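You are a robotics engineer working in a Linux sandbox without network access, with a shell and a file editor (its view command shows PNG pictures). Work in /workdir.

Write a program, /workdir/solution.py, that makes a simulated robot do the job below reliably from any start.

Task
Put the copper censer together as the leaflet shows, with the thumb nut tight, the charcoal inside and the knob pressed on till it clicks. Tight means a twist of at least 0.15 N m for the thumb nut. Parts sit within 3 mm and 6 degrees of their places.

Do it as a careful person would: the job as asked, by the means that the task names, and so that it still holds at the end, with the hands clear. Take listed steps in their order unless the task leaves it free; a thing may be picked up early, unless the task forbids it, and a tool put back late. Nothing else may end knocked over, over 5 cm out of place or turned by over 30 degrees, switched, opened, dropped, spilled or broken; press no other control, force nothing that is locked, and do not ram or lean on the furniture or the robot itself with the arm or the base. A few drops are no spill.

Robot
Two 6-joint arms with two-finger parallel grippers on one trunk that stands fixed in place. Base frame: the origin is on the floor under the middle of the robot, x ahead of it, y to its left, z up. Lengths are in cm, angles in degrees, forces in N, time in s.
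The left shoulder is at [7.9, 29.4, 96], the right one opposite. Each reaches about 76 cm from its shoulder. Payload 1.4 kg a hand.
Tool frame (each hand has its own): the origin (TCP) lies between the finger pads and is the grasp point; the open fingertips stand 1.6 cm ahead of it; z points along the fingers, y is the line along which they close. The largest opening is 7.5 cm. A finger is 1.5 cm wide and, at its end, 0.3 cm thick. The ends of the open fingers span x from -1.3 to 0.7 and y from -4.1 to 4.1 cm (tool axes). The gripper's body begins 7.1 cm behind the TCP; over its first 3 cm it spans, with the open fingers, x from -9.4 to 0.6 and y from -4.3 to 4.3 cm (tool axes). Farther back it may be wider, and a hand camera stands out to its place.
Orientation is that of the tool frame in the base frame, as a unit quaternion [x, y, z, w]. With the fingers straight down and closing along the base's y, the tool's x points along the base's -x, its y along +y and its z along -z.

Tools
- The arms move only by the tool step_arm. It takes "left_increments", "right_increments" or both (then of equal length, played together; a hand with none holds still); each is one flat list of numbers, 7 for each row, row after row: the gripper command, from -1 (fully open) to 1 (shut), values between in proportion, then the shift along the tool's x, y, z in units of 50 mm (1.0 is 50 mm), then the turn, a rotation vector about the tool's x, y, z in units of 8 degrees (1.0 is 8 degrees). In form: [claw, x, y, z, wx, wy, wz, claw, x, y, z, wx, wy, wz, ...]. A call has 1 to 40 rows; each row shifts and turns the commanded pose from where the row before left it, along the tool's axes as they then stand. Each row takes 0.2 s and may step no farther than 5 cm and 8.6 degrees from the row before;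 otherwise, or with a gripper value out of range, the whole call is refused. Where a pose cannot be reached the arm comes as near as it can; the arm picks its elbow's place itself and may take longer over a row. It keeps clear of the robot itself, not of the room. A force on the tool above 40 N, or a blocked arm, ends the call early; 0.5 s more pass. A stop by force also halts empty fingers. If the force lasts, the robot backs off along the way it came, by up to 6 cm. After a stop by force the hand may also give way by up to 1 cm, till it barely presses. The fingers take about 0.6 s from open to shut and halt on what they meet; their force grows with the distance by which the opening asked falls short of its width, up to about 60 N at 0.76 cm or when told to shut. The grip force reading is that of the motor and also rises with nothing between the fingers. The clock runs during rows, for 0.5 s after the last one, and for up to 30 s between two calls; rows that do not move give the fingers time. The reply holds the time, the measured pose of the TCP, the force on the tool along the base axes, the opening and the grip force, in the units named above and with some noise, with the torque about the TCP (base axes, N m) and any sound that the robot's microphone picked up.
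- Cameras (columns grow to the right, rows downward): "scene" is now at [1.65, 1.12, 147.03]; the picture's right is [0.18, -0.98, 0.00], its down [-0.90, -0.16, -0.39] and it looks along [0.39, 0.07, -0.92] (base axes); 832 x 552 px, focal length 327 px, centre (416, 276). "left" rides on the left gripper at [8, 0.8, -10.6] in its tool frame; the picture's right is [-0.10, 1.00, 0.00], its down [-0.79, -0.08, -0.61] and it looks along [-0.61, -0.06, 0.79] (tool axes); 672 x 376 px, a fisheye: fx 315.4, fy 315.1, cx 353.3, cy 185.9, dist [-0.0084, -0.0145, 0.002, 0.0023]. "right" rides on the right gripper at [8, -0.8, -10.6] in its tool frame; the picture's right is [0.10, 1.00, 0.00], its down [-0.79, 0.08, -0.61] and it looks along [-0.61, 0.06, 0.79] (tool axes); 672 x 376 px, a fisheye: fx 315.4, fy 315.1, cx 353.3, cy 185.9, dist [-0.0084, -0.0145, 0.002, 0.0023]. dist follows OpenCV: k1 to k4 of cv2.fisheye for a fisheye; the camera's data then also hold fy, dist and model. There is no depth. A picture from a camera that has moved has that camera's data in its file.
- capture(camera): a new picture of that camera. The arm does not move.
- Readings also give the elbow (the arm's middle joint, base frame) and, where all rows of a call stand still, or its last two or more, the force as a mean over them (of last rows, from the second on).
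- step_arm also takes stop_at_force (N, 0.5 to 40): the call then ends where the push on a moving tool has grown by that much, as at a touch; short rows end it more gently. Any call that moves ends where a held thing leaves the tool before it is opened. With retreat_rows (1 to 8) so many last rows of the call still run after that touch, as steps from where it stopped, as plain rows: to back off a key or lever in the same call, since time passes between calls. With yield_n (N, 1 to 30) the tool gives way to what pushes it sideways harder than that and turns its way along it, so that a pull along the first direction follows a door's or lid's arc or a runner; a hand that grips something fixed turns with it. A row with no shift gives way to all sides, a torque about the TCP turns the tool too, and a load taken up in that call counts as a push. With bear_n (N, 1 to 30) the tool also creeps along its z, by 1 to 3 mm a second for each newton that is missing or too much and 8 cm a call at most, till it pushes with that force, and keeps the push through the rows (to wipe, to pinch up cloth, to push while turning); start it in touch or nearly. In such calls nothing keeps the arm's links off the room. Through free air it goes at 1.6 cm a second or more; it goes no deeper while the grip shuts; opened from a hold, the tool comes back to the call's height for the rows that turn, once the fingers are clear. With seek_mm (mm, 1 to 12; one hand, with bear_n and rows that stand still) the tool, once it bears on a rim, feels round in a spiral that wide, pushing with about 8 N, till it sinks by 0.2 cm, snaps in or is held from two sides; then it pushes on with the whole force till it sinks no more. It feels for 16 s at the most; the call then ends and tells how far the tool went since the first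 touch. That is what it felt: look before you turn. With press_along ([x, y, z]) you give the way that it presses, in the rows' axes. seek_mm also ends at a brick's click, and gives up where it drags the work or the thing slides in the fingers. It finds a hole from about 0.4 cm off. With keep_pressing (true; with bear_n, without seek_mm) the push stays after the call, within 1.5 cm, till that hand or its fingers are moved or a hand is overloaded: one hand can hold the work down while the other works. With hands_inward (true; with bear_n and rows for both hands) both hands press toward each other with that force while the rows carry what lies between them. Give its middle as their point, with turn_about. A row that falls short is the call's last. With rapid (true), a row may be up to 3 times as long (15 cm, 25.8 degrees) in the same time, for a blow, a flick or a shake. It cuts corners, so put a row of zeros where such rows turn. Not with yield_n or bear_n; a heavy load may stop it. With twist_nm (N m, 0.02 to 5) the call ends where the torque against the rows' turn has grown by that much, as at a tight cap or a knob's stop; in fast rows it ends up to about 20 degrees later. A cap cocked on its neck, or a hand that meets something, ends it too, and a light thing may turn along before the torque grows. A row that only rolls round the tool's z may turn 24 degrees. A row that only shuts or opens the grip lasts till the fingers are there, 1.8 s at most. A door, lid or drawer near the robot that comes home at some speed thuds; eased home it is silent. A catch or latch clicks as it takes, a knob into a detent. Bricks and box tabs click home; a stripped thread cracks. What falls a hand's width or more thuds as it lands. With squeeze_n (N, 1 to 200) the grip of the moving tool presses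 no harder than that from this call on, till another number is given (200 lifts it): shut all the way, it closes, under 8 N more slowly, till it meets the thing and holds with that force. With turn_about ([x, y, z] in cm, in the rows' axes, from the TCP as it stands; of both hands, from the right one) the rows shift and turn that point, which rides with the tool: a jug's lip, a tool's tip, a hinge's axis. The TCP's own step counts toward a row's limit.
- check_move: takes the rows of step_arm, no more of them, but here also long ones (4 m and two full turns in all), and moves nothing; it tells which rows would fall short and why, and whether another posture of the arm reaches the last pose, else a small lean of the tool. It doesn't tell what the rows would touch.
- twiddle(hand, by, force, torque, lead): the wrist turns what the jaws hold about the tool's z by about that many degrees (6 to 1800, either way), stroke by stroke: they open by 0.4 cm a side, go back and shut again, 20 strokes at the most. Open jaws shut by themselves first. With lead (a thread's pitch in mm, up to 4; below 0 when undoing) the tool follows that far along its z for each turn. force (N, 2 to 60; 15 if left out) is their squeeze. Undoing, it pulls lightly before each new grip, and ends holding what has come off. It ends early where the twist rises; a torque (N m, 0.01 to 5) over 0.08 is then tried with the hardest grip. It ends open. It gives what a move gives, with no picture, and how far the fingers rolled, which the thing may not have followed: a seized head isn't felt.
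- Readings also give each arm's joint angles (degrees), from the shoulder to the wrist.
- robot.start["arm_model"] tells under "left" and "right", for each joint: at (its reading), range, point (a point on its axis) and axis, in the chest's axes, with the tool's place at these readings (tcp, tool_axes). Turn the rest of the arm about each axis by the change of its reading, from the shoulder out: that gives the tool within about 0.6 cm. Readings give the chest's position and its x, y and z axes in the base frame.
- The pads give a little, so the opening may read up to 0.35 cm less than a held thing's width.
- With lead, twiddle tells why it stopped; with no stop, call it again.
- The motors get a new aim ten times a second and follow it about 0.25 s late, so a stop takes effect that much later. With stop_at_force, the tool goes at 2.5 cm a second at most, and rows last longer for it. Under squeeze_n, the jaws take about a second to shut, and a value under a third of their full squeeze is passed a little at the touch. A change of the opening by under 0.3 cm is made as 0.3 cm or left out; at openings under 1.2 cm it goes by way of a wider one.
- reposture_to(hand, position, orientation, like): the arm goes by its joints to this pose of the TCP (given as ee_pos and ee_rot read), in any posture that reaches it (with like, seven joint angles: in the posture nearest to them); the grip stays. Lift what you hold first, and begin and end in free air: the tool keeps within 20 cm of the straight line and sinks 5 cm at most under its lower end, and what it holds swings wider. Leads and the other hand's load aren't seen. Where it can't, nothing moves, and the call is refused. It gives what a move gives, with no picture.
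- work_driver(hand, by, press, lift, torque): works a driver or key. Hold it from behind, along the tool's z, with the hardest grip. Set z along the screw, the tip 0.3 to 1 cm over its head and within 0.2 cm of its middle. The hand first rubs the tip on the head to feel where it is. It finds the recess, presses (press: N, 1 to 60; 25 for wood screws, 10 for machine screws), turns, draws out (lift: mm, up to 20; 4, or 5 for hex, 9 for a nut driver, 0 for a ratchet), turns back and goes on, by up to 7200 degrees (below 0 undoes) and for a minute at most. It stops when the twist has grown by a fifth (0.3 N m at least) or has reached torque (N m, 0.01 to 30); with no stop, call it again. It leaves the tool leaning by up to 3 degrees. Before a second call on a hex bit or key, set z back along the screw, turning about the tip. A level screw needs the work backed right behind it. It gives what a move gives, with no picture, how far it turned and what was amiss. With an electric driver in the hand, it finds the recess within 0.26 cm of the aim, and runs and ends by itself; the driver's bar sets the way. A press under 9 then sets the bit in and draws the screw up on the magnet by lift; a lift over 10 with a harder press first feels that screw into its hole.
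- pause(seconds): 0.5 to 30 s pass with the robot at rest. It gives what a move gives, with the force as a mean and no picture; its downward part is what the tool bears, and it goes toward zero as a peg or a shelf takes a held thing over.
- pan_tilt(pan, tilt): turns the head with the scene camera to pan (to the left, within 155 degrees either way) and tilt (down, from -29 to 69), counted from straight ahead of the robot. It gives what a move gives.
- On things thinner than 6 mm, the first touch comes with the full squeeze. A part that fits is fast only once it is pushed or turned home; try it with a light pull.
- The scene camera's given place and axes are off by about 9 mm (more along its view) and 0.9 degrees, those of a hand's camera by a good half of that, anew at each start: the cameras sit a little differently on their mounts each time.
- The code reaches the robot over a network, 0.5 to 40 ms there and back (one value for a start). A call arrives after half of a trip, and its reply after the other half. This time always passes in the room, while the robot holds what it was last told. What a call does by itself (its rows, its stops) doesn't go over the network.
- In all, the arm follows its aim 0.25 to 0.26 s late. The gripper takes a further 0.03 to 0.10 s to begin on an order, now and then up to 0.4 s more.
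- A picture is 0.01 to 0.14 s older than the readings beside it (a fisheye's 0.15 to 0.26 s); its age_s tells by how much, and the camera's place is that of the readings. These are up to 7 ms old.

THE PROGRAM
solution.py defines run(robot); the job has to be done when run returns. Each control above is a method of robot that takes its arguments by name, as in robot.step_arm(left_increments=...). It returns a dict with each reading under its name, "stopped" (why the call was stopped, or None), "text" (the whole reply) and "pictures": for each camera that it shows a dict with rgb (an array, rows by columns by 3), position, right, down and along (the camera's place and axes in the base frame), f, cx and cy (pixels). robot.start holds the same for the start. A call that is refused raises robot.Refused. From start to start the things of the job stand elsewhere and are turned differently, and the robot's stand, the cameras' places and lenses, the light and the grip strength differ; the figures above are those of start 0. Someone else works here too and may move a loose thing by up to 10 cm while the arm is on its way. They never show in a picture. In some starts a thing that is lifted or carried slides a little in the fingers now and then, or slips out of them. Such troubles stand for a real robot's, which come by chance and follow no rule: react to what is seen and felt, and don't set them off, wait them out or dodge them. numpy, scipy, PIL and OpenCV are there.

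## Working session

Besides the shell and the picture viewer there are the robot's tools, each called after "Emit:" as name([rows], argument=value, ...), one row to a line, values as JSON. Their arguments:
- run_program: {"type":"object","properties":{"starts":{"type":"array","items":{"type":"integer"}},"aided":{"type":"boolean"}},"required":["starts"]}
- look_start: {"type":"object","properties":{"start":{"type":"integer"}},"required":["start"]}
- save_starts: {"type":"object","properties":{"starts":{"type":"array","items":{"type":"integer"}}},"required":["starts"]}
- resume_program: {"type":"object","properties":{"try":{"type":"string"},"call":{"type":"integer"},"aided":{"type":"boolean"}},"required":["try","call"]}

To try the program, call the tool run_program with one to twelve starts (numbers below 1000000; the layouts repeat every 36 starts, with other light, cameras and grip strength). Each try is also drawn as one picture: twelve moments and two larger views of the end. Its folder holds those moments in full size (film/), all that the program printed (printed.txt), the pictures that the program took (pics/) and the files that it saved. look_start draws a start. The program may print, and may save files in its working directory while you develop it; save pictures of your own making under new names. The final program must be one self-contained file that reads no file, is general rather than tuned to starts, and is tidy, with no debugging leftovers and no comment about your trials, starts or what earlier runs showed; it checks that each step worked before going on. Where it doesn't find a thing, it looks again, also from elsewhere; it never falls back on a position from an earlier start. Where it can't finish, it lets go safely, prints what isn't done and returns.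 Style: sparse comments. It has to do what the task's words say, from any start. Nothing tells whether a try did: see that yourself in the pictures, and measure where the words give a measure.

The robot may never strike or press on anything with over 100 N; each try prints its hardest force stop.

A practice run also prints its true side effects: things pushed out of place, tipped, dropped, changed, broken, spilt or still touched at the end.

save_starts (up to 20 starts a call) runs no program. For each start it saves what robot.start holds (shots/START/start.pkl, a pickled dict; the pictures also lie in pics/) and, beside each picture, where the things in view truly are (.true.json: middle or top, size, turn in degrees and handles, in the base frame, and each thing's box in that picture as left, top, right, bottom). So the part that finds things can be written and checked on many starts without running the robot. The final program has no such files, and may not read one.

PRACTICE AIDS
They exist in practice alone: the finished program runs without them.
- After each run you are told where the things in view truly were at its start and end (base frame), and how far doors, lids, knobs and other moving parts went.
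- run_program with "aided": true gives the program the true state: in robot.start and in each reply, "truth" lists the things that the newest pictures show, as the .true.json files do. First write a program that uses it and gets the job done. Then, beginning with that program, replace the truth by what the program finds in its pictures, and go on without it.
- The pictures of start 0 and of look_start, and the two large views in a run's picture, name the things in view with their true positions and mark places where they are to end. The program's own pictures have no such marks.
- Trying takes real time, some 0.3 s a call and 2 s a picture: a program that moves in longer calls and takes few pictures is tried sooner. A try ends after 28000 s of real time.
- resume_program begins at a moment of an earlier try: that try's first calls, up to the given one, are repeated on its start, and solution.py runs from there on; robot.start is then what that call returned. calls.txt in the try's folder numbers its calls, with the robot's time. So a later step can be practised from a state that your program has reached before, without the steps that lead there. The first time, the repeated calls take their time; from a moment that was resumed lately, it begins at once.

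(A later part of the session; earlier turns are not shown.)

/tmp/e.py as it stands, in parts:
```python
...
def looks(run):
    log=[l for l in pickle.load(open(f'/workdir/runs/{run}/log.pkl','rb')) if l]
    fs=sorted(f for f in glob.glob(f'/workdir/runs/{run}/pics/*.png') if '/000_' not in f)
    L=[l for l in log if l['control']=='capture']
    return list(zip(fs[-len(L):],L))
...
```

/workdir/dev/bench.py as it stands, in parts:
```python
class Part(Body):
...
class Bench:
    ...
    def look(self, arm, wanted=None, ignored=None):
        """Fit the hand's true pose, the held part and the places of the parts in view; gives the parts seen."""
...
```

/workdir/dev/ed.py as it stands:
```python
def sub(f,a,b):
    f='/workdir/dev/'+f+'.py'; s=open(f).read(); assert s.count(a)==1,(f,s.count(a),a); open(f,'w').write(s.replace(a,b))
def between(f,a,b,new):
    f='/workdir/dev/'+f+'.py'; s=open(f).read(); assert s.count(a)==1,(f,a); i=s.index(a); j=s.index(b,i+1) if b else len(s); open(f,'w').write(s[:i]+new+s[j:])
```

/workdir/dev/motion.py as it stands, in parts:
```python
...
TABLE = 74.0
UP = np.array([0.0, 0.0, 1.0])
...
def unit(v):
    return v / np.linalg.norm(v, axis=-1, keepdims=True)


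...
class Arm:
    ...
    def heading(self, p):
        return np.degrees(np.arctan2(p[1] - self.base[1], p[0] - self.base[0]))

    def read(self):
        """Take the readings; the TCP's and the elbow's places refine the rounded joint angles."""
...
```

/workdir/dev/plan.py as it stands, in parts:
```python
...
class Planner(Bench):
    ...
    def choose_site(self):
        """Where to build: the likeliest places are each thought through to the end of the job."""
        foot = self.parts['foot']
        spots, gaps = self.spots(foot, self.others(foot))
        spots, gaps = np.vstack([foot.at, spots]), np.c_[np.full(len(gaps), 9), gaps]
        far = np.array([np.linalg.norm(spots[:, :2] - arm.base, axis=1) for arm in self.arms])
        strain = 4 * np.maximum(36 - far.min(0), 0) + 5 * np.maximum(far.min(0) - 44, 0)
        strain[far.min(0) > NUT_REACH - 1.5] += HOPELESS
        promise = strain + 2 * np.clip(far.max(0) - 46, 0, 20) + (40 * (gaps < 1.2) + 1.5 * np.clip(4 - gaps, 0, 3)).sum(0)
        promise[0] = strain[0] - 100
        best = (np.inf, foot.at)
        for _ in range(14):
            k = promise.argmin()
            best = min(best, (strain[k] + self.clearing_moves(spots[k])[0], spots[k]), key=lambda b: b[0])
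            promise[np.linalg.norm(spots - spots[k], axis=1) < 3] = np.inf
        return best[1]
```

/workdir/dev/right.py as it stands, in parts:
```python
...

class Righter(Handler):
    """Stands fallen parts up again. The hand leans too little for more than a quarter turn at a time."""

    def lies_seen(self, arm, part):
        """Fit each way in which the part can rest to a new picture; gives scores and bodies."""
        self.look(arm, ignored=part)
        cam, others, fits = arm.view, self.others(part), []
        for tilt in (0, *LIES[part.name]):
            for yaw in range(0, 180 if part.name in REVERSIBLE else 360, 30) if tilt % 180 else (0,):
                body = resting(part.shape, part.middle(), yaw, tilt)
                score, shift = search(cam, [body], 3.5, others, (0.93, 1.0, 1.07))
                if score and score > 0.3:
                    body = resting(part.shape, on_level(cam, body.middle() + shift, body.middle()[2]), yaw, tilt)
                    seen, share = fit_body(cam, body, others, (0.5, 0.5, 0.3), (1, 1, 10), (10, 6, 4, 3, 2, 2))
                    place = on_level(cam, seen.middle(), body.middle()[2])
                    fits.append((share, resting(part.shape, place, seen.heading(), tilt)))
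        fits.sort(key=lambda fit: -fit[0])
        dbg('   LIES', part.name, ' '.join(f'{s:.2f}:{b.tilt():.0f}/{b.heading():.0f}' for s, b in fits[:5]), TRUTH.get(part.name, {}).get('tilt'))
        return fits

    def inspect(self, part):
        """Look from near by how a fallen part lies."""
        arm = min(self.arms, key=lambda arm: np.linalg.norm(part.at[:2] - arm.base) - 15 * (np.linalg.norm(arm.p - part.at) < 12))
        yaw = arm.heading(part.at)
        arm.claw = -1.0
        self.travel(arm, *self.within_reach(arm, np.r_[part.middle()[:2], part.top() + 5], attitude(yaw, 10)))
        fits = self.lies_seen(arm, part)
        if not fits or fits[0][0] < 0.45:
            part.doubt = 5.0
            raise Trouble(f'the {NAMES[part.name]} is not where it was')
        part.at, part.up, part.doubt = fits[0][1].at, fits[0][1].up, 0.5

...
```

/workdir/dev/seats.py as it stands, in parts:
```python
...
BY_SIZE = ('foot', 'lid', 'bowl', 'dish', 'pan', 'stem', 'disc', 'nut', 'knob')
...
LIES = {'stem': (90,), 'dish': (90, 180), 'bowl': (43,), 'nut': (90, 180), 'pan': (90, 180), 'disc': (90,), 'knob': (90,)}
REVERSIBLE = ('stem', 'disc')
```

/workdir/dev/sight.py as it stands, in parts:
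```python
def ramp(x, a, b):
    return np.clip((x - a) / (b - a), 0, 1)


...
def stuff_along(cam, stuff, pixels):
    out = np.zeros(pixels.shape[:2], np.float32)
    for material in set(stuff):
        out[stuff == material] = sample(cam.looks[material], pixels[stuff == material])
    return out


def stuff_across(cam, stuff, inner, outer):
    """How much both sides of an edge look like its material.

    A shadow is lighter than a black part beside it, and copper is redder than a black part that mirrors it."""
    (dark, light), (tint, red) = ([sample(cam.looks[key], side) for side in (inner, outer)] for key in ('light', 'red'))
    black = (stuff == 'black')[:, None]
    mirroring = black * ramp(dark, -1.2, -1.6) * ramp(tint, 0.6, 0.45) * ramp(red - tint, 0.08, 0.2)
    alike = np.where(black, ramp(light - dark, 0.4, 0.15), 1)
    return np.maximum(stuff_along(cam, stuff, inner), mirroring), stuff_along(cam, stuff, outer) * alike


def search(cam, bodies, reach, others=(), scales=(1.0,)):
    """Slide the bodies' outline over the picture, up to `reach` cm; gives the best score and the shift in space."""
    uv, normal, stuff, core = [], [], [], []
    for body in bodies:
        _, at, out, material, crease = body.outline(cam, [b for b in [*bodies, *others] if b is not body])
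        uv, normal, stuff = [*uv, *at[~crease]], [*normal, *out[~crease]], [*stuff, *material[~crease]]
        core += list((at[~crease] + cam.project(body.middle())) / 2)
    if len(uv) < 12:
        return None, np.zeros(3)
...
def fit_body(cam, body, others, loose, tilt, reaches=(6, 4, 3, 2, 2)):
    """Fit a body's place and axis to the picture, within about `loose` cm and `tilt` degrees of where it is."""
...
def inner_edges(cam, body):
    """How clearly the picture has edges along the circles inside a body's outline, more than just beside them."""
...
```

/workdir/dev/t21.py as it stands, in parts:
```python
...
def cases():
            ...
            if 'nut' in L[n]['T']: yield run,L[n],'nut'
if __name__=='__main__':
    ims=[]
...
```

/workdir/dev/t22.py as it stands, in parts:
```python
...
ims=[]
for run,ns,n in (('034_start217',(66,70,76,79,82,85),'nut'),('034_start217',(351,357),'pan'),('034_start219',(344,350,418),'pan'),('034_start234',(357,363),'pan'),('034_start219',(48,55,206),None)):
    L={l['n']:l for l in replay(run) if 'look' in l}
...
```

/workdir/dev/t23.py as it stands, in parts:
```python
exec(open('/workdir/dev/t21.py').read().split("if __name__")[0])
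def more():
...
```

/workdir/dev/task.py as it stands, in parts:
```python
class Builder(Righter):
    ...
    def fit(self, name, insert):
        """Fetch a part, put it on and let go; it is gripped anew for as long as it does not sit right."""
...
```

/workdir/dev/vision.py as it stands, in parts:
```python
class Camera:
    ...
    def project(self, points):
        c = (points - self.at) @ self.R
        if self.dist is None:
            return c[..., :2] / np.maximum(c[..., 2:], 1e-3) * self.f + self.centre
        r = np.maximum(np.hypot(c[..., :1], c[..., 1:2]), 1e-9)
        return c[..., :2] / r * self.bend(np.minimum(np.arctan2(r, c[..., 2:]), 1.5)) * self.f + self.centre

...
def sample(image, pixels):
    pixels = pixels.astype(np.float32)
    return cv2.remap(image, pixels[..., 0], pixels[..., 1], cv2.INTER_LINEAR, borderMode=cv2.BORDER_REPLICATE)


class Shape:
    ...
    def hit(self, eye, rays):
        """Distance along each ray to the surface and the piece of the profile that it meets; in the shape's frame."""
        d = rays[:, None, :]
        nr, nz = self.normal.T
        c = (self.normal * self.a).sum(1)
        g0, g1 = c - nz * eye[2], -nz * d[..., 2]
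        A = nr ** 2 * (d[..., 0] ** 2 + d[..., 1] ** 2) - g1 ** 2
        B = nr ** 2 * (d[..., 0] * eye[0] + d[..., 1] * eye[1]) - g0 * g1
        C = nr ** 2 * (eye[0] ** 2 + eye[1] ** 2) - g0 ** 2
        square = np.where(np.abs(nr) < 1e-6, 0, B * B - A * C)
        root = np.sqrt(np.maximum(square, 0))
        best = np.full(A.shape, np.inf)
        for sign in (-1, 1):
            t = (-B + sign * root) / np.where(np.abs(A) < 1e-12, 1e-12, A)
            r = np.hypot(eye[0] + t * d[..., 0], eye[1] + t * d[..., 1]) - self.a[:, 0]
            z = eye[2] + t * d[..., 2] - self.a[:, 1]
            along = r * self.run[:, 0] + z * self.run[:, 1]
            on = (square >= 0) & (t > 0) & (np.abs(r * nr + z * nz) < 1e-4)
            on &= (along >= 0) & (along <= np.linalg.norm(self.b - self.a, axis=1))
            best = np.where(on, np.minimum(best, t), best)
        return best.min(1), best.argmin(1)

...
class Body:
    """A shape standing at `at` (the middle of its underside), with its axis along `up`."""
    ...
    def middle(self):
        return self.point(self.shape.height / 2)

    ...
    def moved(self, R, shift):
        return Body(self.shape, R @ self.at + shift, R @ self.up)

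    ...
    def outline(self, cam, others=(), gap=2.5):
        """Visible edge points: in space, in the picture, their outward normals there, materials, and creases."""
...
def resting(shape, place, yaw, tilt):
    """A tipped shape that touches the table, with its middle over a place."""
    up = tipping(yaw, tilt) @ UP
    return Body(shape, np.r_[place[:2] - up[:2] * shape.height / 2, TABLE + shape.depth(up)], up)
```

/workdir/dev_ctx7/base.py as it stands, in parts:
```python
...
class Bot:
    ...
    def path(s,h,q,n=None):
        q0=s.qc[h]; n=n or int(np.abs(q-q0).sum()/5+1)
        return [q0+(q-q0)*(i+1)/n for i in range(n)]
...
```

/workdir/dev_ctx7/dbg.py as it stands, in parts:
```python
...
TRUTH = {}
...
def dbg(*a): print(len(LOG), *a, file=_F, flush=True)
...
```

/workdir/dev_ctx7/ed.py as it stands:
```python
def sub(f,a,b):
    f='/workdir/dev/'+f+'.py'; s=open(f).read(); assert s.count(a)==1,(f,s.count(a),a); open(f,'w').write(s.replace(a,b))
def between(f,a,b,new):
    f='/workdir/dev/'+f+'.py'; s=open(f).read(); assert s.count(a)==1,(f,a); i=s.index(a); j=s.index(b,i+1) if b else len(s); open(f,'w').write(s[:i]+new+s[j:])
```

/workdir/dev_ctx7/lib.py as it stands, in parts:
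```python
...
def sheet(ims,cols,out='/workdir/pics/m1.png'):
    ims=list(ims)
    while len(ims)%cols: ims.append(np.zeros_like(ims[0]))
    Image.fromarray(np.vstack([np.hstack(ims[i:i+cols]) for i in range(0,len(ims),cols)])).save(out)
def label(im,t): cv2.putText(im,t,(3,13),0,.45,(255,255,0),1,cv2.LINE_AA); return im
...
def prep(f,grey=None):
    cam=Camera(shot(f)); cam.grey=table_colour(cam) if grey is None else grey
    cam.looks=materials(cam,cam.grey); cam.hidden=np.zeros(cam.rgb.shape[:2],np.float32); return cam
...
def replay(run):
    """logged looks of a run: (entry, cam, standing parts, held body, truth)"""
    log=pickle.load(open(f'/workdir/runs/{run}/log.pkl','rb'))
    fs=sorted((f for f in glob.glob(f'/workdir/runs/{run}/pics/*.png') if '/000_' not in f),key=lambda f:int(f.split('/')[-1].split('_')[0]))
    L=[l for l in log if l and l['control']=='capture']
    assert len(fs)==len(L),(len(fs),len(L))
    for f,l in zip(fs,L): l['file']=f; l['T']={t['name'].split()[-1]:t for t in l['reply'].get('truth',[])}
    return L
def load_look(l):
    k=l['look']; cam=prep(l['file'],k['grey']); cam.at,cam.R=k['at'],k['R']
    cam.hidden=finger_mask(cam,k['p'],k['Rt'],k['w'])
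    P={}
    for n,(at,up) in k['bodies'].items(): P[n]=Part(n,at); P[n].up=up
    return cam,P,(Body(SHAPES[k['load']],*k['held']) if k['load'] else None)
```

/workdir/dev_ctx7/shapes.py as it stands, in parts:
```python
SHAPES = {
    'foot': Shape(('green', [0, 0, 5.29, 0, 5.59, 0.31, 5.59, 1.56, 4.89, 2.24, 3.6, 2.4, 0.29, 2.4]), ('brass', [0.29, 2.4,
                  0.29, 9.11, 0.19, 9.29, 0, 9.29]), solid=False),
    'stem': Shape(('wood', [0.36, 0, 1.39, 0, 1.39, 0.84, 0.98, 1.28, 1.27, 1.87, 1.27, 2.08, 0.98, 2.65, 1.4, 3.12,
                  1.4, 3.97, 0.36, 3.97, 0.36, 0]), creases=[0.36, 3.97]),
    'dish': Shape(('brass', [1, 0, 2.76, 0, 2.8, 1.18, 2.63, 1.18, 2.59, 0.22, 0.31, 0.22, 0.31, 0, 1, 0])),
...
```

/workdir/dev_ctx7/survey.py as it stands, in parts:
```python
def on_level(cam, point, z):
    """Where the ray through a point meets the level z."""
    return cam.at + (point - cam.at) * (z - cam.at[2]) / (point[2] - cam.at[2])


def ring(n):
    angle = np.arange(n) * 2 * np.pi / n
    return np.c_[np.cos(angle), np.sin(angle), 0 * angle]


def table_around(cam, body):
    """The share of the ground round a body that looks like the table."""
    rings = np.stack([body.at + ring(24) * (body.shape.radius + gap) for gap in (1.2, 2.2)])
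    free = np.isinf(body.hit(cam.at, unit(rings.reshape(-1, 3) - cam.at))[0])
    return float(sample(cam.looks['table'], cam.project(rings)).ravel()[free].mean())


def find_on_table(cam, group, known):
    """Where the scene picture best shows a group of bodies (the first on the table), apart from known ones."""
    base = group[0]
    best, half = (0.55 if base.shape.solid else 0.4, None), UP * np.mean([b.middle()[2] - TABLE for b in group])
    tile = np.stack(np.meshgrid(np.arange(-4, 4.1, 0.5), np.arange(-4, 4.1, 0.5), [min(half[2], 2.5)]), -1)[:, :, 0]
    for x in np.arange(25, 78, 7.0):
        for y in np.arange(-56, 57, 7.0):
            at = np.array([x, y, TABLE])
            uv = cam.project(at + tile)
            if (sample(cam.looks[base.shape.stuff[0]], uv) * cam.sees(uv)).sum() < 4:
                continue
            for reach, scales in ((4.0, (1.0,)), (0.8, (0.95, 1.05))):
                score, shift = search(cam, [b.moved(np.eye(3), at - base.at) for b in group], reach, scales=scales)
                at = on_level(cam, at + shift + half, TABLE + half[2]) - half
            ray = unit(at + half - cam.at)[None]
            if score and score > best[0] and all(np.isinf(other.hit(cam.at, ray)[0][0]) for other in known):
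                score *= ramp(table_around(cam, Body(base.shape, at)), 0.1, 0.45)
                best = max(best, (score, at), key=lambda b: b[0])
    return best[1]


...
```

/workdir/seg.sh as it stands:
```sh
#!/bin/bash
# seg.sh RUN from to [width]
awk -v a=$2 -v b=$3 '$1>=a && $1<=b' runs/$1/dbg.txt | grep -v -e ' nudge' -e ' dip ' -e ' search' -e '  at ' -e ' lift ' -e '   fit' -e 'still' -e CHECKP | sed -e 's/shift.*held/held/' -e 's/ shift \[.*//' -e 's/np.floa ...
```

```bash
cd /workdir; cat > dev/t24.py <<'E'
exec(open('/workdir/dev/t21.py').read().split("if __name__")[0])
for run,k,n in (('034_start217',357,'pan'),('034_start217',351,'pan'),('034_start219',344,'pan'),('034_start217',126,'stem'),('034_start217',233,'knob')):
    l={l['n']:l for l in replay(run) if 'look' in l}[k]; cam,P,_=load_look(l); part=P[n]; g=l['look']['grey']
    others=[q for q in P.values() if q is not part]
    b=part.moved(np.eye(3),search(cam,[part],2,others)[1]); b,sh=fit_body(cam,b,others,(.5,.5,.3),(1,1,10),(10,6,4,3,2,2))
    X,uv,nr,st,cr=b.outline(cam,others); c=np.log((cv2.GaussianBlur(cam.rgb,(0,0),.7)+4)/(g+4)).astype(np.float32)
    i,o=(sample(c,(uv+s*2.5*nr)[None])[0][::len(uv)//14] for s in (-1,1))
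    print(run,k,n,sh,g); print(' in light',i[:,1]); print(' out light',o[:,1]); print(' in u',i[:,0]-i[:,1]); print(' in v',i[:,1]-i[:,2]); print(' out u',o[:,0]-o[:,1])
E
python3 dev/t24.py; head -30 dev/t1.py | cut -c1-200; grep -l find_on_table dev/t*.py
```

```text
034_start217 357 pan 0.8987341772151899 [140.74 142.   137.64]
 in light [-0.76 -1.22 -1.14 -1.19 -0.89 -1.18 -1.22 -1.16 -1.41 -1.14 -0.98 -1.06 -1.12 -1.14 -1.13]
 out light [-0.19 -0.24 -0.31 -0.22 -0.16 -0.55 -0.88 -0.96 -0.61 -0.42 -0.54 -0.36 -0.46 -0.71 -0.67]
 in u [ 0.01  0.02  0.01  0.03  0.01 -0.01  0.02  0.04  0.02  0.03  0.03  0.05  0.05  0.    0.02]
 in v [-0.04 -0.06 -0.05 -0.01 -0.05 -0.06 -0.04 -0.07  0.02  0.03  0.04  0.03  0.03 -0.05 -0.04]
 out u [ 0.    0.01  0.    0.   -0.    0.   -0.01  0.02 -0.    0.01 -0.    0.01  0.03  0.   -0.  ]
034_start217 351 pan 0.8563218390804598 [140.74 142.   137.64]
 in light [-0.75 -0.81 -0.75 -1.01 -1.45 -2.28 -2.42 -2.18 -2.8  -2.21 -1.6  -0.75 -1.4  -0.93 -1.25]
 out light [-0.56 -0.63 -0.   -0.86  0.01 -0.05 -0.68 -1.   -1.32 -0.76 -0.04 -0.01 -0.03 -0.03 -0.  ]
 in u [ 0.01  0.01 -0.    0.02 -0.02 -0.   -0.1   0.01 -0.07  0.05  0.01  0.01  0.    0.01 -0.03]
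 in v [ 0.   -0.01  0.04  0.03 -0.01  0.07  0.02 -0.    0.09 -0.03 -0.02  0.01  0.01  0.01 -0.  ]
 out u [-0.13 -0.15  0.02  0.01  0.01  0.    0.    0.   -0.02  0.02  0.01  0.02  0.01  0.02  0.01]
034_start219 344 pan 0.48466257668711654 [164.71 166.51 160.43]
 in light [-0.55 -0.54 -0.54 -0.75 -1.64 -2.12 -2.09 -1.9  -1.85 -2.03 -1.61 -0.51 -1.27 -0.55 -1.24]
 out light [-0.1  -0.4   0.02 -0.29  0.17  0.05 -0.54 -0.64 -0.82 -0.87  0.13  0.1   0.14  0.02  0.14]
 in u [ 0.02  0.02  0.03  0.04  0.01 -0.04  0.01  0.04  0.01  0.   -0.    0.03  0.03 -0.05 -0.01]
 in v [ 0.    0.    0.03  0.03 -0.01  0.01 -0.04 -0.03 -0.03 -0.05 -0.    0.03 -0.    0.09  0.04]
 out u [ 0.01  0.    0.01  0.02  0.02 -0.    0.01  0.    0.02  0.   -0.    0.01  0.    0.    0.02]
034_start217 126 stem 0.5671641791044776 [120.34 117.94 111.9 ]
 in light [-0.64 -0.6  -0.54 -0.53 -0.53 -0.56 -0.56 -0.6  -0.63 -0.61 -0.65 -0.66 -0.77 -0.77 -0.78 -0.74]
 out light [-0.46 -0.32 -0.28 -0.24 -0.24 -0.23 -0.27 -0.32 -0.28 -0.39 -0.51 -1.44 -1.6  -2.05 -1.83 -1.46]
 in u [0.18 0.17 0.18 0.19 0.18 0.18 0.16 0.14 0.14 0.16 0.14 0.19 0.18 0.19 0.17 0.18]
 in v [0.07 0.08 0.1  0.1  0.08 0.08 0.06 0.05 0.05 0.06 0.07 0.09 0.11 0.1  0.06 0.09]
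 out u [-0.    0.01  0.01  0.01  0.01  0.01  0.01  0.01  0.    0.    0.    0.05  0.08  0.15  0.1   0.07]
034_start217 233 knob 0.9864864864864865 [120.34 117.94 111.9 ]
 in light [-0.85 -1.   -0.99 -0.8  -1.04 -0.84 -1.09 -0.91 -0.99 -0.83 -0.86 -0.98 -0.92 -1.01 -1.2 ]
 out light [-0.31 -0.18 -0.65 -0.45 -0.34 -0.09 -0.39 -0.33 -0.21 -0.25 -0.09 -0.5  -0.14 -0.33 -0.49]
 in u [0.35 0.32 0.33 0.37 0.28 0.33 0.34 0.35 0.32 0.35 0.36 0.3  0.35 0.36 0.32]
 in v [0.31 0.22 0.28 0.31 0.15 0.25 0.29 0.29 0.22 0.3  0.27 0.21 0.28 0.32 0.21]
 out u [ 0.02 -0.01  0.03  0.02 -0.   -0.    0.02  0.02  0.01  0.02  0.    0.01  0.01  0.01  0.  ]
exec(open('/workdir/dev/lib.py').read())
class FakeRobot:
    def __init__(s,st): s.start=pickle.load(open(f'shots/{st}/start.pkl','rb'))
B=Planner(FakeRobot(0)); arm=B.arms[0]
print(arm.base, arm.limits, arm.points, arm.axes, arm.tcp)
for lean in (0,6,9,12,15,18):
    out=[]
    for z in (8.45,9.29+1.5):
        best=0
        for d in np.arange(38,56,0.5):
            at=np.r_[arm.base+[d,0],TABLE+z]; ok=True; qs=[]
            for yaw in (np.arange(-100,101,20) if z<9 else [0]):
                q=arm.ik(*grasp_pose('nut',at,yaw,lean,0),spare=2)
                if q is None: ok=False;break
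                qs.append(q)
            if ok: best=d
        out.append(best)
    at=np.r_[arm.base+[41,0],TABLE+8.6]
    qs=np.array([arm.ik(*grasp_pose('nut',at,yaw,lean,0)) for yaw in np.arange(-100,101,25)])
    print(lean,out,'ptp',np.ptp(qs,axis=0))
    if lean in (0,12): print(qs)
```

```bash
cd /workdir; python3 - <<'E'
exec(open('dev/ed.py').read())
between('sight','def stuff_across(','def search(','''def stuff_across(cam, stuff, inner, outer):
    """How much both sides of an edge look like its material.

    Where shadow, sheen or mirrored copper spoil the colour of black and wooden parts, the other side is the measure."""
    (dark, light), (tint, red) = ([sample(cam.looks[key], side) for side in (inner, outer)] for key in ('light', 'red'))
    black, wood = (stuff == 'black')[:, None], (stuff == 'wood')[:, None]
    mirroring = black * ramp(dark, -1.2, -1.6) * ramp(tint, 0.6, 0.45) * ramp(red - tint, 0.08, 0.2)
    sheen = black * ramp(light - dark, 0.2, 0.4) * ramp(np.abs(tint), 0.1, 0.06)
    sheen = (sheen + wood * ramp(tint - red, 0.08, 0.14) * ramp(tint, 0.3, 0.2)) * ramp(dark, -0.3, -0.5)
    alike = np.where(black, ramp(light - dark, 0.4, 0.15), 1)
    return np.maximum(stuff_along(cam, stuff, inner), np.maximum(mirroring, sheen)), stuff_along(cam, stuff, outer) * alike


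''')
between('right','    def lies_seen(','    def inspect(','''    def lies_seen(self, arm, part):
        self.look(arm, ignored=part)
        fits = fit_lies(arm.view, part, self.others(part))
        dbg('   LIES', part.name, ' '.join(f'{s:.2f}:{b.tilt():.0f}/{b.heading():.0f}' for s, b in fits[:5]), TRUTH.get(part.name, {}).get('tilt'))
        return fits

''')
sub('right','''class Righter(''','''def lies(part):
    """The ways in which a part can rest on the table, as headings and tilts."""
    yaws = range(0, 180 if part.name in REVERSIBLE else 360, 30)
    return [(0, 0)] + [(yaw, tilt) for tilt in LIES.get(part.name, ()) for yaw in (yaws if tilt < 180 else [0])]


def fit_lies(cam, part, others):
    """Fit each way in which the part can rest to a picture; gives scores and bodies, the best first."""
    fits = []
    for yaw, tilt in lies(part):
        body = resting(part.shape, part.middle(), yaw, tilt)
        score, shift = search(cam, [body], 3.5, others, (0.93, 1.0, 1.07))
        if score and score > 0.25:
            body = resting(part.shape, on_level(cam, body.middle() + shift, body.middle()[2]), yaw, tilt)
            seen, share = fit_body(cam, body, others, (0.5, 0.5, 0.3), (1, 1, 15), (12, 10, 8, 6, 4, 3, 2, 2))
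            score = share * (1 + 0.3 * inner_edges(cam, seen) + 0.03 * seen.up[:2] @ part.up[:2])
            fits.append((score, resting(part.shape, on_level(cam, seen.middle(), body.middle()[2]), seen.heading(), tilt)))
    return sorted(fits, key=lambda fit: -fit[0])


class Righter(''')
E
cat > dev/t25.py <<'E'
exec(open('/workdir/dev/t21.py').read().split("if __name__")[0])
from multiprocessing import Pool
import time
def one(c):
    run,l,n=c; t=l['T'][n]; cam,P,_=load_look(l); part=P[n]; t0=time.time()
    part.at=part.at+np.r_[np.random.default_rng(l['n']).normal(0,.8,2),0]
    f=fit_lies(cam,part,[q for q in P.values() if q is not part])
    if not f: return f"{run[-3:]}:{l['n']} {n} none BAD"
    b=f[0][1]; alt=[x for x in f if abs(x[1].up@b.up)<.9 or (x[1].up@b.up<0 and n not in REVERSIBLE)][:1]
    tt=min(t['tilt'],180-t['tilt']) if n in REVERSIBLE else t['tilt']
    return f"{n} {run[-3:]}:{l['n']} view {np.degrees(np.arccos(unit(cam.at-b.middle())[2])):.0f} true {t['tilt']} "+' '.join(f'{s:.2f}:{b.tilt():.0f}/{b.heading():.0f}' for s,b in f[:1]+alt)+f" {time.time()-t0:.0f}s"+(' BAD' if abs(tt-b.tilt())>10 or f[0][0]<.5 else '')
C=[c for c in cases() if len(sys.argv)<2 or any(a in c[0] for a in sys.argv[1:])]
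for r in sorted(Pool(2).map(one,C)): print(r)
E
python3 dev/t25.py | paste - - | column -t -s$'\t'
```

```text
bash: column: command not found
```

```bash
cd /workdir; python3 dev/t25.py | paste - - 
```

```text
bowl 217:281 view 20 true 42 1.06:43/-137 0.42:43/2 1s	bowl 217:287 view 27 true 42 0.93:43/-137 0.22:43/112 1s
bowl 217:290 view 26 true 42 0.91:43/-136 0.33:43/-10 2s	bowl 217:325 view 30 true 0 1.42:0/-180 0.45:43/-23 2s
bowl 219:274 view 9 true 43 1.42:43/-4 0.35:43/-49 1s	bowl 219:280 view 16 true 43 1.39:43/-5 0.44:0/-180 1s
bowl 219:283 view 26 true 43 1.57:43/-5 0.41:43/-64 1s	bowl 219:312 view 31 true 0 1.36:0/-180 0.29:43/150 2s
bowl 234:275 view 11 true 43 1.48:43/-30 0.40:43/22 1s	bowl 234:281 view 18 true 43 1.38:43/-28 0.87:0/-180 1s
bowl 234:285 view 25 true 43 1.60:43/-29 0.59:0/-180 1s	bowl 234:320 view 28 true 0 1.36:0/-180 0.47:43/-10 2s
disc 217:401 view 10 true 90 0.97:90/101 0.31:90/18 1s	disc 217:407 view 30 true 90 0.99:90/100 0.23:0/-180 0s
disc 217:410 view 31 true 90 1.06:90/100 0.23:90/134 0s	disc 217:436 view 32 true 180 1.04:0/-180 0.37:90/4 1s
disc 219:471 view 5 true 90 0.97:90/101 0.47:90/10 1s	disc 219:477 view 32 true 90 0.97:90/100 0.27:90/135 1s
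disc 219:480 view 32 true 90 1.03:90/100 0.27:90/134 1s	disc 219:513 view 33 true 180 1.09:0/-180 0.42:90/6 1s
disc 234:460 view 6 true 90 0.97:90/115 0.41:90/8 1s	disc 234:466 view 33 true 90 0.97:90/115 0.35:90/74 1s
disc 234:470 view 33 true 90 1.03:90/114 0.43:0/-180 1s	disc 234:503 view 35 true 180 1.08:0/-180 0.49:90/41 1s
dish 217:158 view 12 true 0 1.58:0/-180 0.78:180/36 1s	dish 217:164 view 26 true 0 1.21:0/-180 0.78:180/-54 1s
dish 217:189 view 13 true 0 1.32:0/-180 0.74:180/69 1s	dish 219:126 view 15 true 0 1.06:0/-180 0.55:180/-107 1s
dish 219:132 view 26 true 0 1.16:0/-180 0.82:180/-60 1s	dish 219:165 view 31 true 0 1.09:0/-180 0.76:180/-163 2s
dish 219:171 view 33 true 0 1.17:0/-180 0.98:180/179 2s	dish 219:174 view 34 true 0 1.20:0/-180 0.94:180/-129 2s
dish 234:122 view 10 true 0 1.24:0/-180 1.22:180/168 1s	dish 234:128 view 27 true 0 1.09:0/-180 0.63:180/57 1s
dish 234:156 view 9 true 0 1.30:180/-47 1.24:0/-180 1s BAD	knob 217:227 view 64 true 88 0.90:90/55 0.84:90/-125 2s
knob 217:233 view 33 true 88 1.02:90/56 0.68:90/-123 2s	knob 217:237 view 32 true 88 1.04:90/55 0.65:90/152 2s
knob 219:206 view 9 true 90 1.05:90/-113 0.65:0/-180 2s	knob 219:212 view 30 true 90 1.11:90/-115 0.64:90/112 2s
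knob 219:215 view 30 true 90 1.10:90/-114 0.65:90/112 2s	knob 219:244 view 31 true 0 1.05:0/-180 0.75:90/151 2s
knob 234:199 view 7 true 90 1.08:90/-131 0.78:0/-180 2s	knob 234:205 view 30 true 90 1.08:90/-130 0.69:90/96 2s
knob 234:208 view 31 true 90 1.08:90/-130 0.67:90/96 2s	knob 234:240 view 30 true 0 1.06:0/-180 0.73:90/146 2s
nut 165:209 view 40 true 0 1.37:0/-180 0.88:90/168 2s	nut 165:212 view 48 true 0 1.41:0/-180 0.91:90/-2 2s
nut 165:231 view 41 true 180 1.42:180/65 0.80:90/-25 2s	nut 165:234 view 48 true 180 1.41:180/145 1.07:90/-26 2s
nut 211:186 view 39 true 0 1.39:0/-180 0.78:90/33 2s	nut 211:204 view 33 true 180 1.46:180/-4 0.96:0/-180 2s
nut 211:207 view 39 true 180 1.41:180/158 0.85:0/-180 2s	nut 217:108 view 4 true 180 1.22:180/45 0.85:0/-180 1s
nut 217:115 view 33 true 180 1.27:180/142 0.91:0/-180 2s	nut 217:119 view 32 true 180 1.28:180/75 1.01:0/-180 2s
nut 217:70 view 5 true 90 0.94:90/94 0.44:180/155 2s	nut 217:76 view 32 true 90 0.95:90/94 0.31:90/45 2s
pan 217:351 view 60 true 90 0.93:90/105 0.82:90/-75 2s	pan 217:357 view 29 true 90 0.92:90/105 0.85:90/-75 1s
pan 219:344 view 62 true 90 0.98:90/93 0.84:90/-87 2s	pan 219:350 view 35 true 90 1.07:90/92 1.03:90/-88 1s
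pan 219:378 view 65 true 0 1.08:0/-180 0.99:180/-100 2s	pan 219:384 view 33 true 0 1.14:0/-180 0.97:180/-2 1s
pan 219:387 view 31 true 0 0.96:0/-180 0.83:180/-34 2s	pan 219:418 view 32 true 90 1.02:90/92 0.96:90/-88 1s
pan 219:444 view 32 true 180 0.96:180/-38 0.84:0/-180 2s	pan 234:357 view 66 true 90 1.02:90/85 0.89:90/-95 2s
pan 234:363 view 35 true 90 1.34:90/85 1.16:90/-95 1s	pan 234:391 view 62 true 180 0.99:180/-136 0.98:0/-180 2s
pan 234:397 view 34 true 180 1.05:180/-62 0.97:0/-180 1s	pan 234:400 view 33 true 180 1.01:180/-42 0.95:0/-180 1s
stem 219:48 view 65 true 90 1.43:90/68 0.27:0/-180 1s	stem 219:55 view 30 true 90 1.11:90/68 0.25:90/151 1s
stem 219:58 view 30 true 90 1.09:90/68 0.24:90/152 1s	stem 219:91 view 26 true 0 1.42:0/-180 0.29:90/-4 1s
```

```bash
cd /workdir; python3 - <<'E'
exec(open('dev/ed.py').read())
sub('survey','''    """Where the scene picture best shows a group of bodies (the first on the table), apart from known ones."""''','''    """How well and where a picture best shows a group of bodies (the first on the table), apart from known ones."""''')
sub('survey','''            at = np.array([x, y, TABLE])
            uv = cam.project(at + tile)''','''            at = np.array([x, y, base.at[2]])
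            uv = cam.project([x, y, TABLE] + tile)''')
sub('survey','''    best, half = (0.55 if base.shape.solid else 0.4, None), UP * np.mean([b.middle()[2] - TABLE for b in group])
    tile = np.stack(np.meshgrid(np.arange(-4, 4.1, 0.5), np.arange(-4, 4.1, 0.5), [min(half[2], 2.5)]), -1)[:, :, 0]''','''    best, half = (0.55 if base.shape.solid else 0.4, None), np.mean([b.middle() for b in group], 0) - base.at
    tile = np.stack(np.meshgrid(np.arange(-4, 4.1, 0.5), np.arange(-4, 4.1, 0.5), [min(base.shape.height / 2, 2.5)]), -1)[:, :, 0]''')
sub('survey','''            at = np.array([x, y, base.at[2]])''','''            at = np.array([x - half[0], y - half[1], base.at[2]])''')
sub('survey','TABLE + half[2]) - half','base.at[2] + half[2]) - half')
sub('survey','table_around(cam, Body(base.shape, at))','table_around(cam, Body(base.shape, at, base.up))')
sub('survey','    return best[1]','    return best')
sub('survey','''    rings = np.stack([body.at + ring(24)''','''    rings = np.stack([np.r_[body.middle()[:2], TABLE] + ring(24)''')
E
cat > dev/t26.py <<'E'
exec(open('/workdir/dev/t21.py').read().split("if __name__")[0])
from multiprocessing import Pool
import time
def one(job):
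    run,l,first=job; cam=prep(l['file']); T=l['T']; out=[]
    B={n:Body(SHAPES[n],np.r_[t['centre'][:2],TABLE]) for n,t in T.items() if n in SHAPES}
    if first:
        known=[]
        for n in BY_SIZE:
            sc,at=find_on_table(cam,[Body(SHAPES[n],TABLE*UP)],known)
            if at is not None: known.append(Body(SHAPES[n],at))
            if at is None or n not in B or np.linalg.norm(at-B[n].at)>2.6 or sc<.75: out.append(f'{n}:{sc:.2f}/{at is not None and n in B and np.linalg.norm(at-B[n].at).round(1)}')
        return run[-3:]+' '+' '.join(out) if out else ''
    for n,t in T.items():
        if n in LIES and 20<t['tilt'] and not (n in REVERSIBLE and t['tilt']>170):
            part=Part(n,TABLE*UP); known=[b for k,b in B.items() if k!=n]; t0=time.time()
            r=[(*find_on_table(cam,[b:=resting(part.shape,part.at,y,tl)],known),b) for y,tl in lies(part)]
            f=lambda x: f"{x[0]:.2f}/{x[1] is not None and np.linalg.norm((x[1]+x[2].middle()-x[2].at-t['centre'])[:2]).round(1)}"
            m=max(r,key=lambda x:x[0])
            out.append(f"{run[-3:]}:{l['n']} {n}{t['tilt']} up {f(r[0])} best {f(m)} {m[2].tilt():.0f} {time.time()-t0:.0f}s")
    return '\n'.join(out)
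J=[]
for run in sorted(os.path.basename(r) for r in glob.glob('/workdir/runs/03[1-9]_*')):
    S=[l for l in replay(run) if l['args']['camera']=='scene']
    if 'first' in sys.argv: J.append((run,S[0],True))
    elif run[:3]>='034' or run in ('033_start159',): J+=[(run,l,False) for l in S[1:8]]
for r in Pool(2).imap(one,J):
    if r: print(r)
E
python3 dev/t26.py first; python3 dev/t26.py | paste - -
```

```text
110 foot:0.72/0.5
112 foot:0.73/1.1
113 foot:0.72/0.8
114 foot:0.73/2.0
118 foot:0.73/1.9
119 bowl:1.00/2.8
121 foot:0.71/2.4 bowl:1.00/2.9 knob:0.99/2.7
122 foot:0.75/1.6
124 foot:0.73/2.1
128 foot:0.71/1.6
139 foot:0.72/0.7
152 foot:0.73/0.3
156 foot:0.74/0.7
162 foot:0.73/0.3
165 foot:0.73/1.7
167 foot:0.74/2.5 bowl:1.00/2.9 dish:0.91/2.8 stem:0.98/2.8 nut:0.92/2.7 knob:0.99/3.1
168 foot:0.74/1.6
171 foot:0.72/0.2
172 foot:0.75/0.3
156 foot:0.74/0.7
165 foot:0.73/1.7
166 foot:0.74/1.1
168 foot:0.73/1.6
172 foot:0.75/0.3
187 foot:0.75/2.3
190 foot:0.72/1.2
209 foot:0.73/1.0
211 foot:0.70/1.9
213 foot:0.70/1.4
217 foot:0.72/0.5
234 foot:0.72/1.9
159:146 dish74 up 0.55/False best 0.55/False 0 1s	159:146 bowl43 up 0.74/2.5 best 0.98/1.8 43 3s
159:148 dish74 up 0.55/False best 0.55/False 0 1s	159:148 bowl43 up 0.72/2.3 best 1.00/1.5 43 3s
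159:171 dish74 up 0.55/False best 0.55/False 0 1s	159:171 bowl43 up 0.73/2.4 best 0.99/1.8 43 3s
159:173 dish74 up 0.55/False best 0.55/False 0 1s	159:173 bowl43 up 0.72/2.5 best 1.00/1.5 43 3s
159:195 dish74 up 0.55/False best 0.55/False 0 1s	159:195 bowl43 up 0.73/2.4 best 0.98/1.4 43 3s
159:197 dish74 up 0.55/False best 0.55/False 0 1s	159:197 bowl43 up 0.73/2.3 best 1.00/1.5 43 3s
159:220 dish74 up 0.55/False best 0.55/False 0 1s	159:220 bowl43 up 0.73/2.4 best 0.98/1.8 43 3s
217:73 nut90 up 0.57/0.3 best 0.86/0.8 90 1s	217:111 nut180 up 0.78/1.1 best 0.88/1.2 90 1s
217:133 nut180 up 0.76/1.1 best 0.86/1.2 90 1s	217:161 nut180 up 0.74/1.1 best 0.85/1.2 90 1s
217:199 nut180 up 0.73/1.1 best 0.84/1.2 90 1s	217:230 nut180 up 0.73/1.1 best 0.84/1.2 90 1s
217:230 knob88 up 0.98/0.7 best 0.98/0.7 0 7s	217:255 nut180 up 0.74/1.1 best 0.85/1.2 90 1s
217:255 knob88 up 0.98/0.7 best 0.99/1.0 90 8s	219:51 stem90 up 0.55/False best 0.96/1.4 90 5s
219:209 knob90 up 0.99/1.3 best 1.00/1.3 90 7s	219:277 bowl43 up 1.00/2.3 best 1.00/2.7 43 4s
219:347 pan90 up 0.93/0.4 best 1.00/0.3 90 9s	234:78 stem54 up 0.59/35.3 best 0.59/35.3 0 3s
234:125 stem90 up 0.55/False best 0.98/2.6 90 3s	234:166 stem90 up 0.60/20.8 best 0.97/2.6 90 3s
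234:202 stem90 up 0.69/30.5 best 0.98/2.6 90 3s	234:202 knob90 up 1.00/1.6 best 1.00/1.6 0 5s
234:278 stem90 up 0.65/30.7 best 0.97/2.6 90 3s	234:278 bowl43 up 0.85/1.9 best 1.00/3.4 43 3s
234:360 stem90 up 0.66/30.7 best 0.97/2.6 90 4s	234:360 pan90 up 0.79/1.4 best 0.96/1.1 90 7s
```

```bash
cd /workdir; python3 - <<'E'
exec(open('dev/lib.py').read())
ims=[]
for r,n in (('033_start159',117),('033_start159',120),('033_start159',132),('033_start159',160),('034_start234',73),('034_start234',417)):
    fs=sorted(glob.glob(f'runs/{r}/look*.jpg')); f=[f for f in fs if int(f[-7:-4])<=n][-1]
    ims.append(label(cv2.resize(np.array(Image.open(f)),(672,376),interpolation=cv2.INTER_AREA),f[14:]))
sheet(ims,3)
E
./seg.sh 034_start234 54 89 | grep -v LOOK; ./seg.sh 034_start234 400 420;  ./seg.sh 033_start159 108 120
```

```text
54 found nut [34.8  -8.92 74.  ] [0.1  0.28]
54 STEP tip stem 90 75
54 PICK stem (-38, 0, 90, (86.91165132041338), array([50.98, 31.49, 74.  ]), 84) left
54 travel left [51.15 31.43 83.06] z 83.05801075360672 margin 3.5 24
64    miss [0.18 0.12 0.17]
69    miss [-0.1   0.01  0.08]
70    width 2.65 moved [-0.09 -0.    0.12]
73    hold 0.26 0.5 [ 0.07 -0.05 -0.06] [-0.32 -0.36 -0.26]
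73    hold again 0.84 [ 0.85 -0.33  0.29] [-11.54   4.02  -6.96]
73 RETRY the left arm has no clear way to [51. 29. 78.]
75 travel left [ 20.  50. 100.] z 81.97785827904384 margin 1.3 20
78 travel left [53.06 33.31 78.33] z 84.33008542462841 margin 0.1 37
82    hold 0.77 0.7 [-0.13 -0.01  0.03] [1.47 0.06 0.72]
83    lower [ 0.17  0.09 -0.11]
85    hold 0.85 0.76 [-0.14 -0.02  0.04] [1.38 0.2  0.69]
89 STEP tip dish 90 113
89 PICK dish (46, 0, 0, (-48.96312567517695), array([ 41.38, -23.11,  74.  ]), -84) right
89 travel left [ 20.  50. 100.] z 85.36632339398302 margin 0.1 27
400 LOOK right p [ 33.02 -16.25  82.26]
400    LIES pan 0.97:180/-42 0.96:0/-180 0.56:90/-150 0.54:90/30 0.29:90/-175 180
400 PICK pan (-134, 0, 45, (87.52394482542341), array([ 32.06, -16.43,  74.  ]), 96) right
400 travel right [ 32.52 -15.73  82.26] z 92.25752315827478 margin 0.8 47
404 LOOK right p [ 32.38 -15.62  81.69]
407 LOOK right p [ 32.74 -15.24  80.01]
410 LOOK right p [ 32.72 -15.25  75.8 ]
410    miss [ 0.15 -0.04  0.09]
412    miss [0.07 0.01 0.09]
413    width 4.95 moved [ 0.06 -0.05  0.12]
417    hold 0.97 1.01 [ 0.05  0.04 -0.04] [ 0.17  0.   -0.18]
417 LOOK right p [ 32.51 -15.41  77.58] held pan at [ 32.95 -15.79  79.  ] up [-0.49 -0.09] tilt 179.5/179 err [ 0.54  0.81 -0.03] rel-foot est [-14.04 -21.52] err [0.35 0.27]
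417 travel right [ 32.11 -16.28  79.22] z 93.58229359608127 margin 0.3 65
418   ! step_arm stopped in row 14 (right hand): the held thing left the tool
418 RETRY the fire pan slipped out of the fingers
108 LOOK left p [34.4  14.49 76.81]
108    miss [-0.16  0.43  0.94]
116    miss [ 0.72 -0.12  0.76]
117    width 5.33 moved [ 0.95 -0.21  0.65]
120    hold 0.04 0.37 [ 0.14 -0.03  0.11] [-3.63 -0.26  1.2 ]
120    hold again 0.87 [ 0.58 -0.03 -0.46] [-3.18 -0.27  1.04]
120 LOOK left p [35.45 13.56 78.39] held dish at [34.21 14.14 76.16] up [ 3.55 -0.72] tilt 3.6/1 err [-0.55 -0.76  0.35] rel-foot est [-5.35 16.04] err [-0.21  0.73]
120 travel left [40.48 -2.71 89.6 ] z 82.38898540090914 margin 0.4 18
```

View /workdir/pics/m1.png

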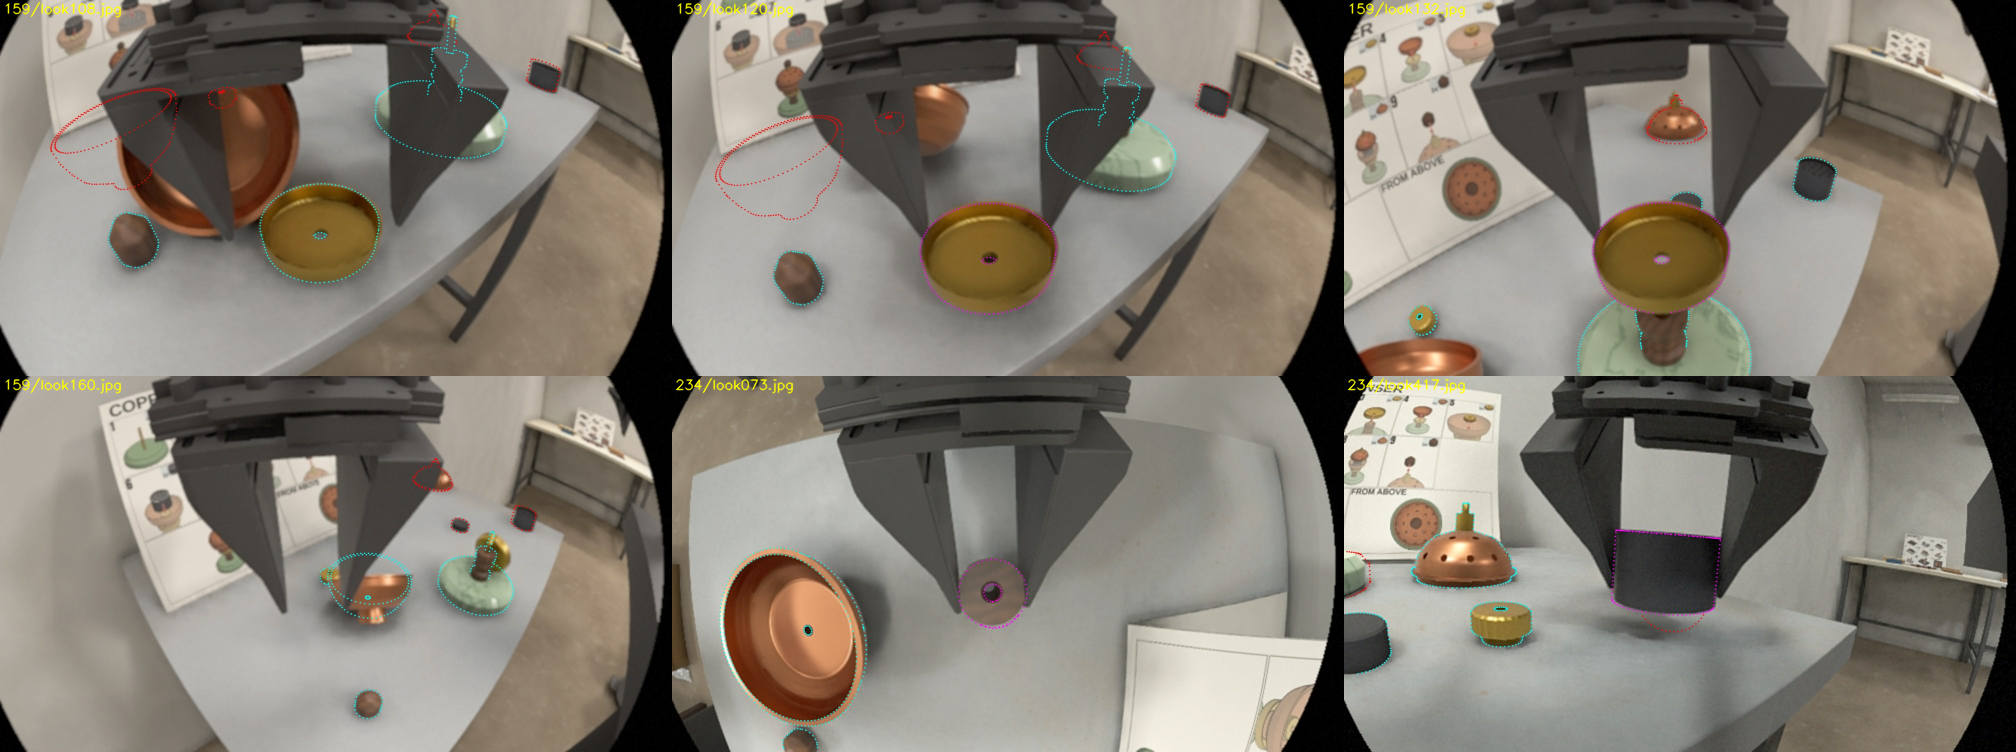

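```bash
cd /workdir; ./seg.sh 033_start159 10 108 | grep -e PICK -e STEP -e travel -e RETRY -e miss| cut -c1-140; python3 - <<'E'
exec(open('dev/lib.py').read())
last=None
for l in replay('033_start159'):
    if l['n']<125 and 'bowl' in l['T']:
        t=l['T']['bowl']; k=(tuple(t['centre']),t['tilt'])
        print(l['n'],k if k!=last else '', ('bowl' in l['look']['seen']) if 'look' in l else '', end=' | '); last=k
E
```

```text
11 STEP stand the foot within reach 21 5
11 PICK foot (19, 0, (-34.24770321515869), (-43.216615325747), array([39.28, -1.3 , 74.  ])) left
11 travel right [ 20. -50. 100.] z 93.34975958261168 margin 6.5 22
12 travel left [49.77  0.17 88.54] z 88.53551857559933 margin 3.0 35
21    miss [ 0.09 -0.02  0.07]
21    miss [ 0.09 -0.02  0.07]
26 travel left [39.17 -1.16 82.19] z 82.190234121168 margin 0.5 12
43 STEP put the stem on the rod 62 10
43 PICK stem (15, 0, (1.6618033650053994), (-43.20205974188464), array([39.48, -1.47, 76.4 ])) left
43 travel left [55.77 31.42 83.24] z 89.23592582628906 margin 1.8 30
53    miss [-0.03  0.03  0.19]
53    miss [-0.03  0.03  0.19]
57 travel left [39.34 -1.31 91.72] z 84.57415581350044 margin 0.4 25
99 STEP put the ash dish on the rod 135 13
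99 PICK dish (15, 0, (-28.38506576232928), (-43.207272770358614), array([39.45, -1.45, 80.4 ])) left
99 travel left [34.74 14.44 80.45] z 86.44592582628907 margin 0.3 20
108    miss [-0.16  0.43  0.94]
4 ((47.8, 23.2, 76.5), 0)  | 7  True | 11  False | 15  False | 18  False | 21  False | 26  False | 29  False | 35  False | 43  False | 46 ((42.1, 15.9, 76.5), 0) False | 50  False | 53  False | 57  False | 60  False | 63  False | 72  False | 81  False | 89  False | 93  False | 99  False | 102  False | 105 ((41.8, 17.0, 77.0), 43) False | 108 ((41.7, 17.5, 77.6), 57) False | 120 ((47.3, 14.4, 77.0), 43) False | 123  False | 
```

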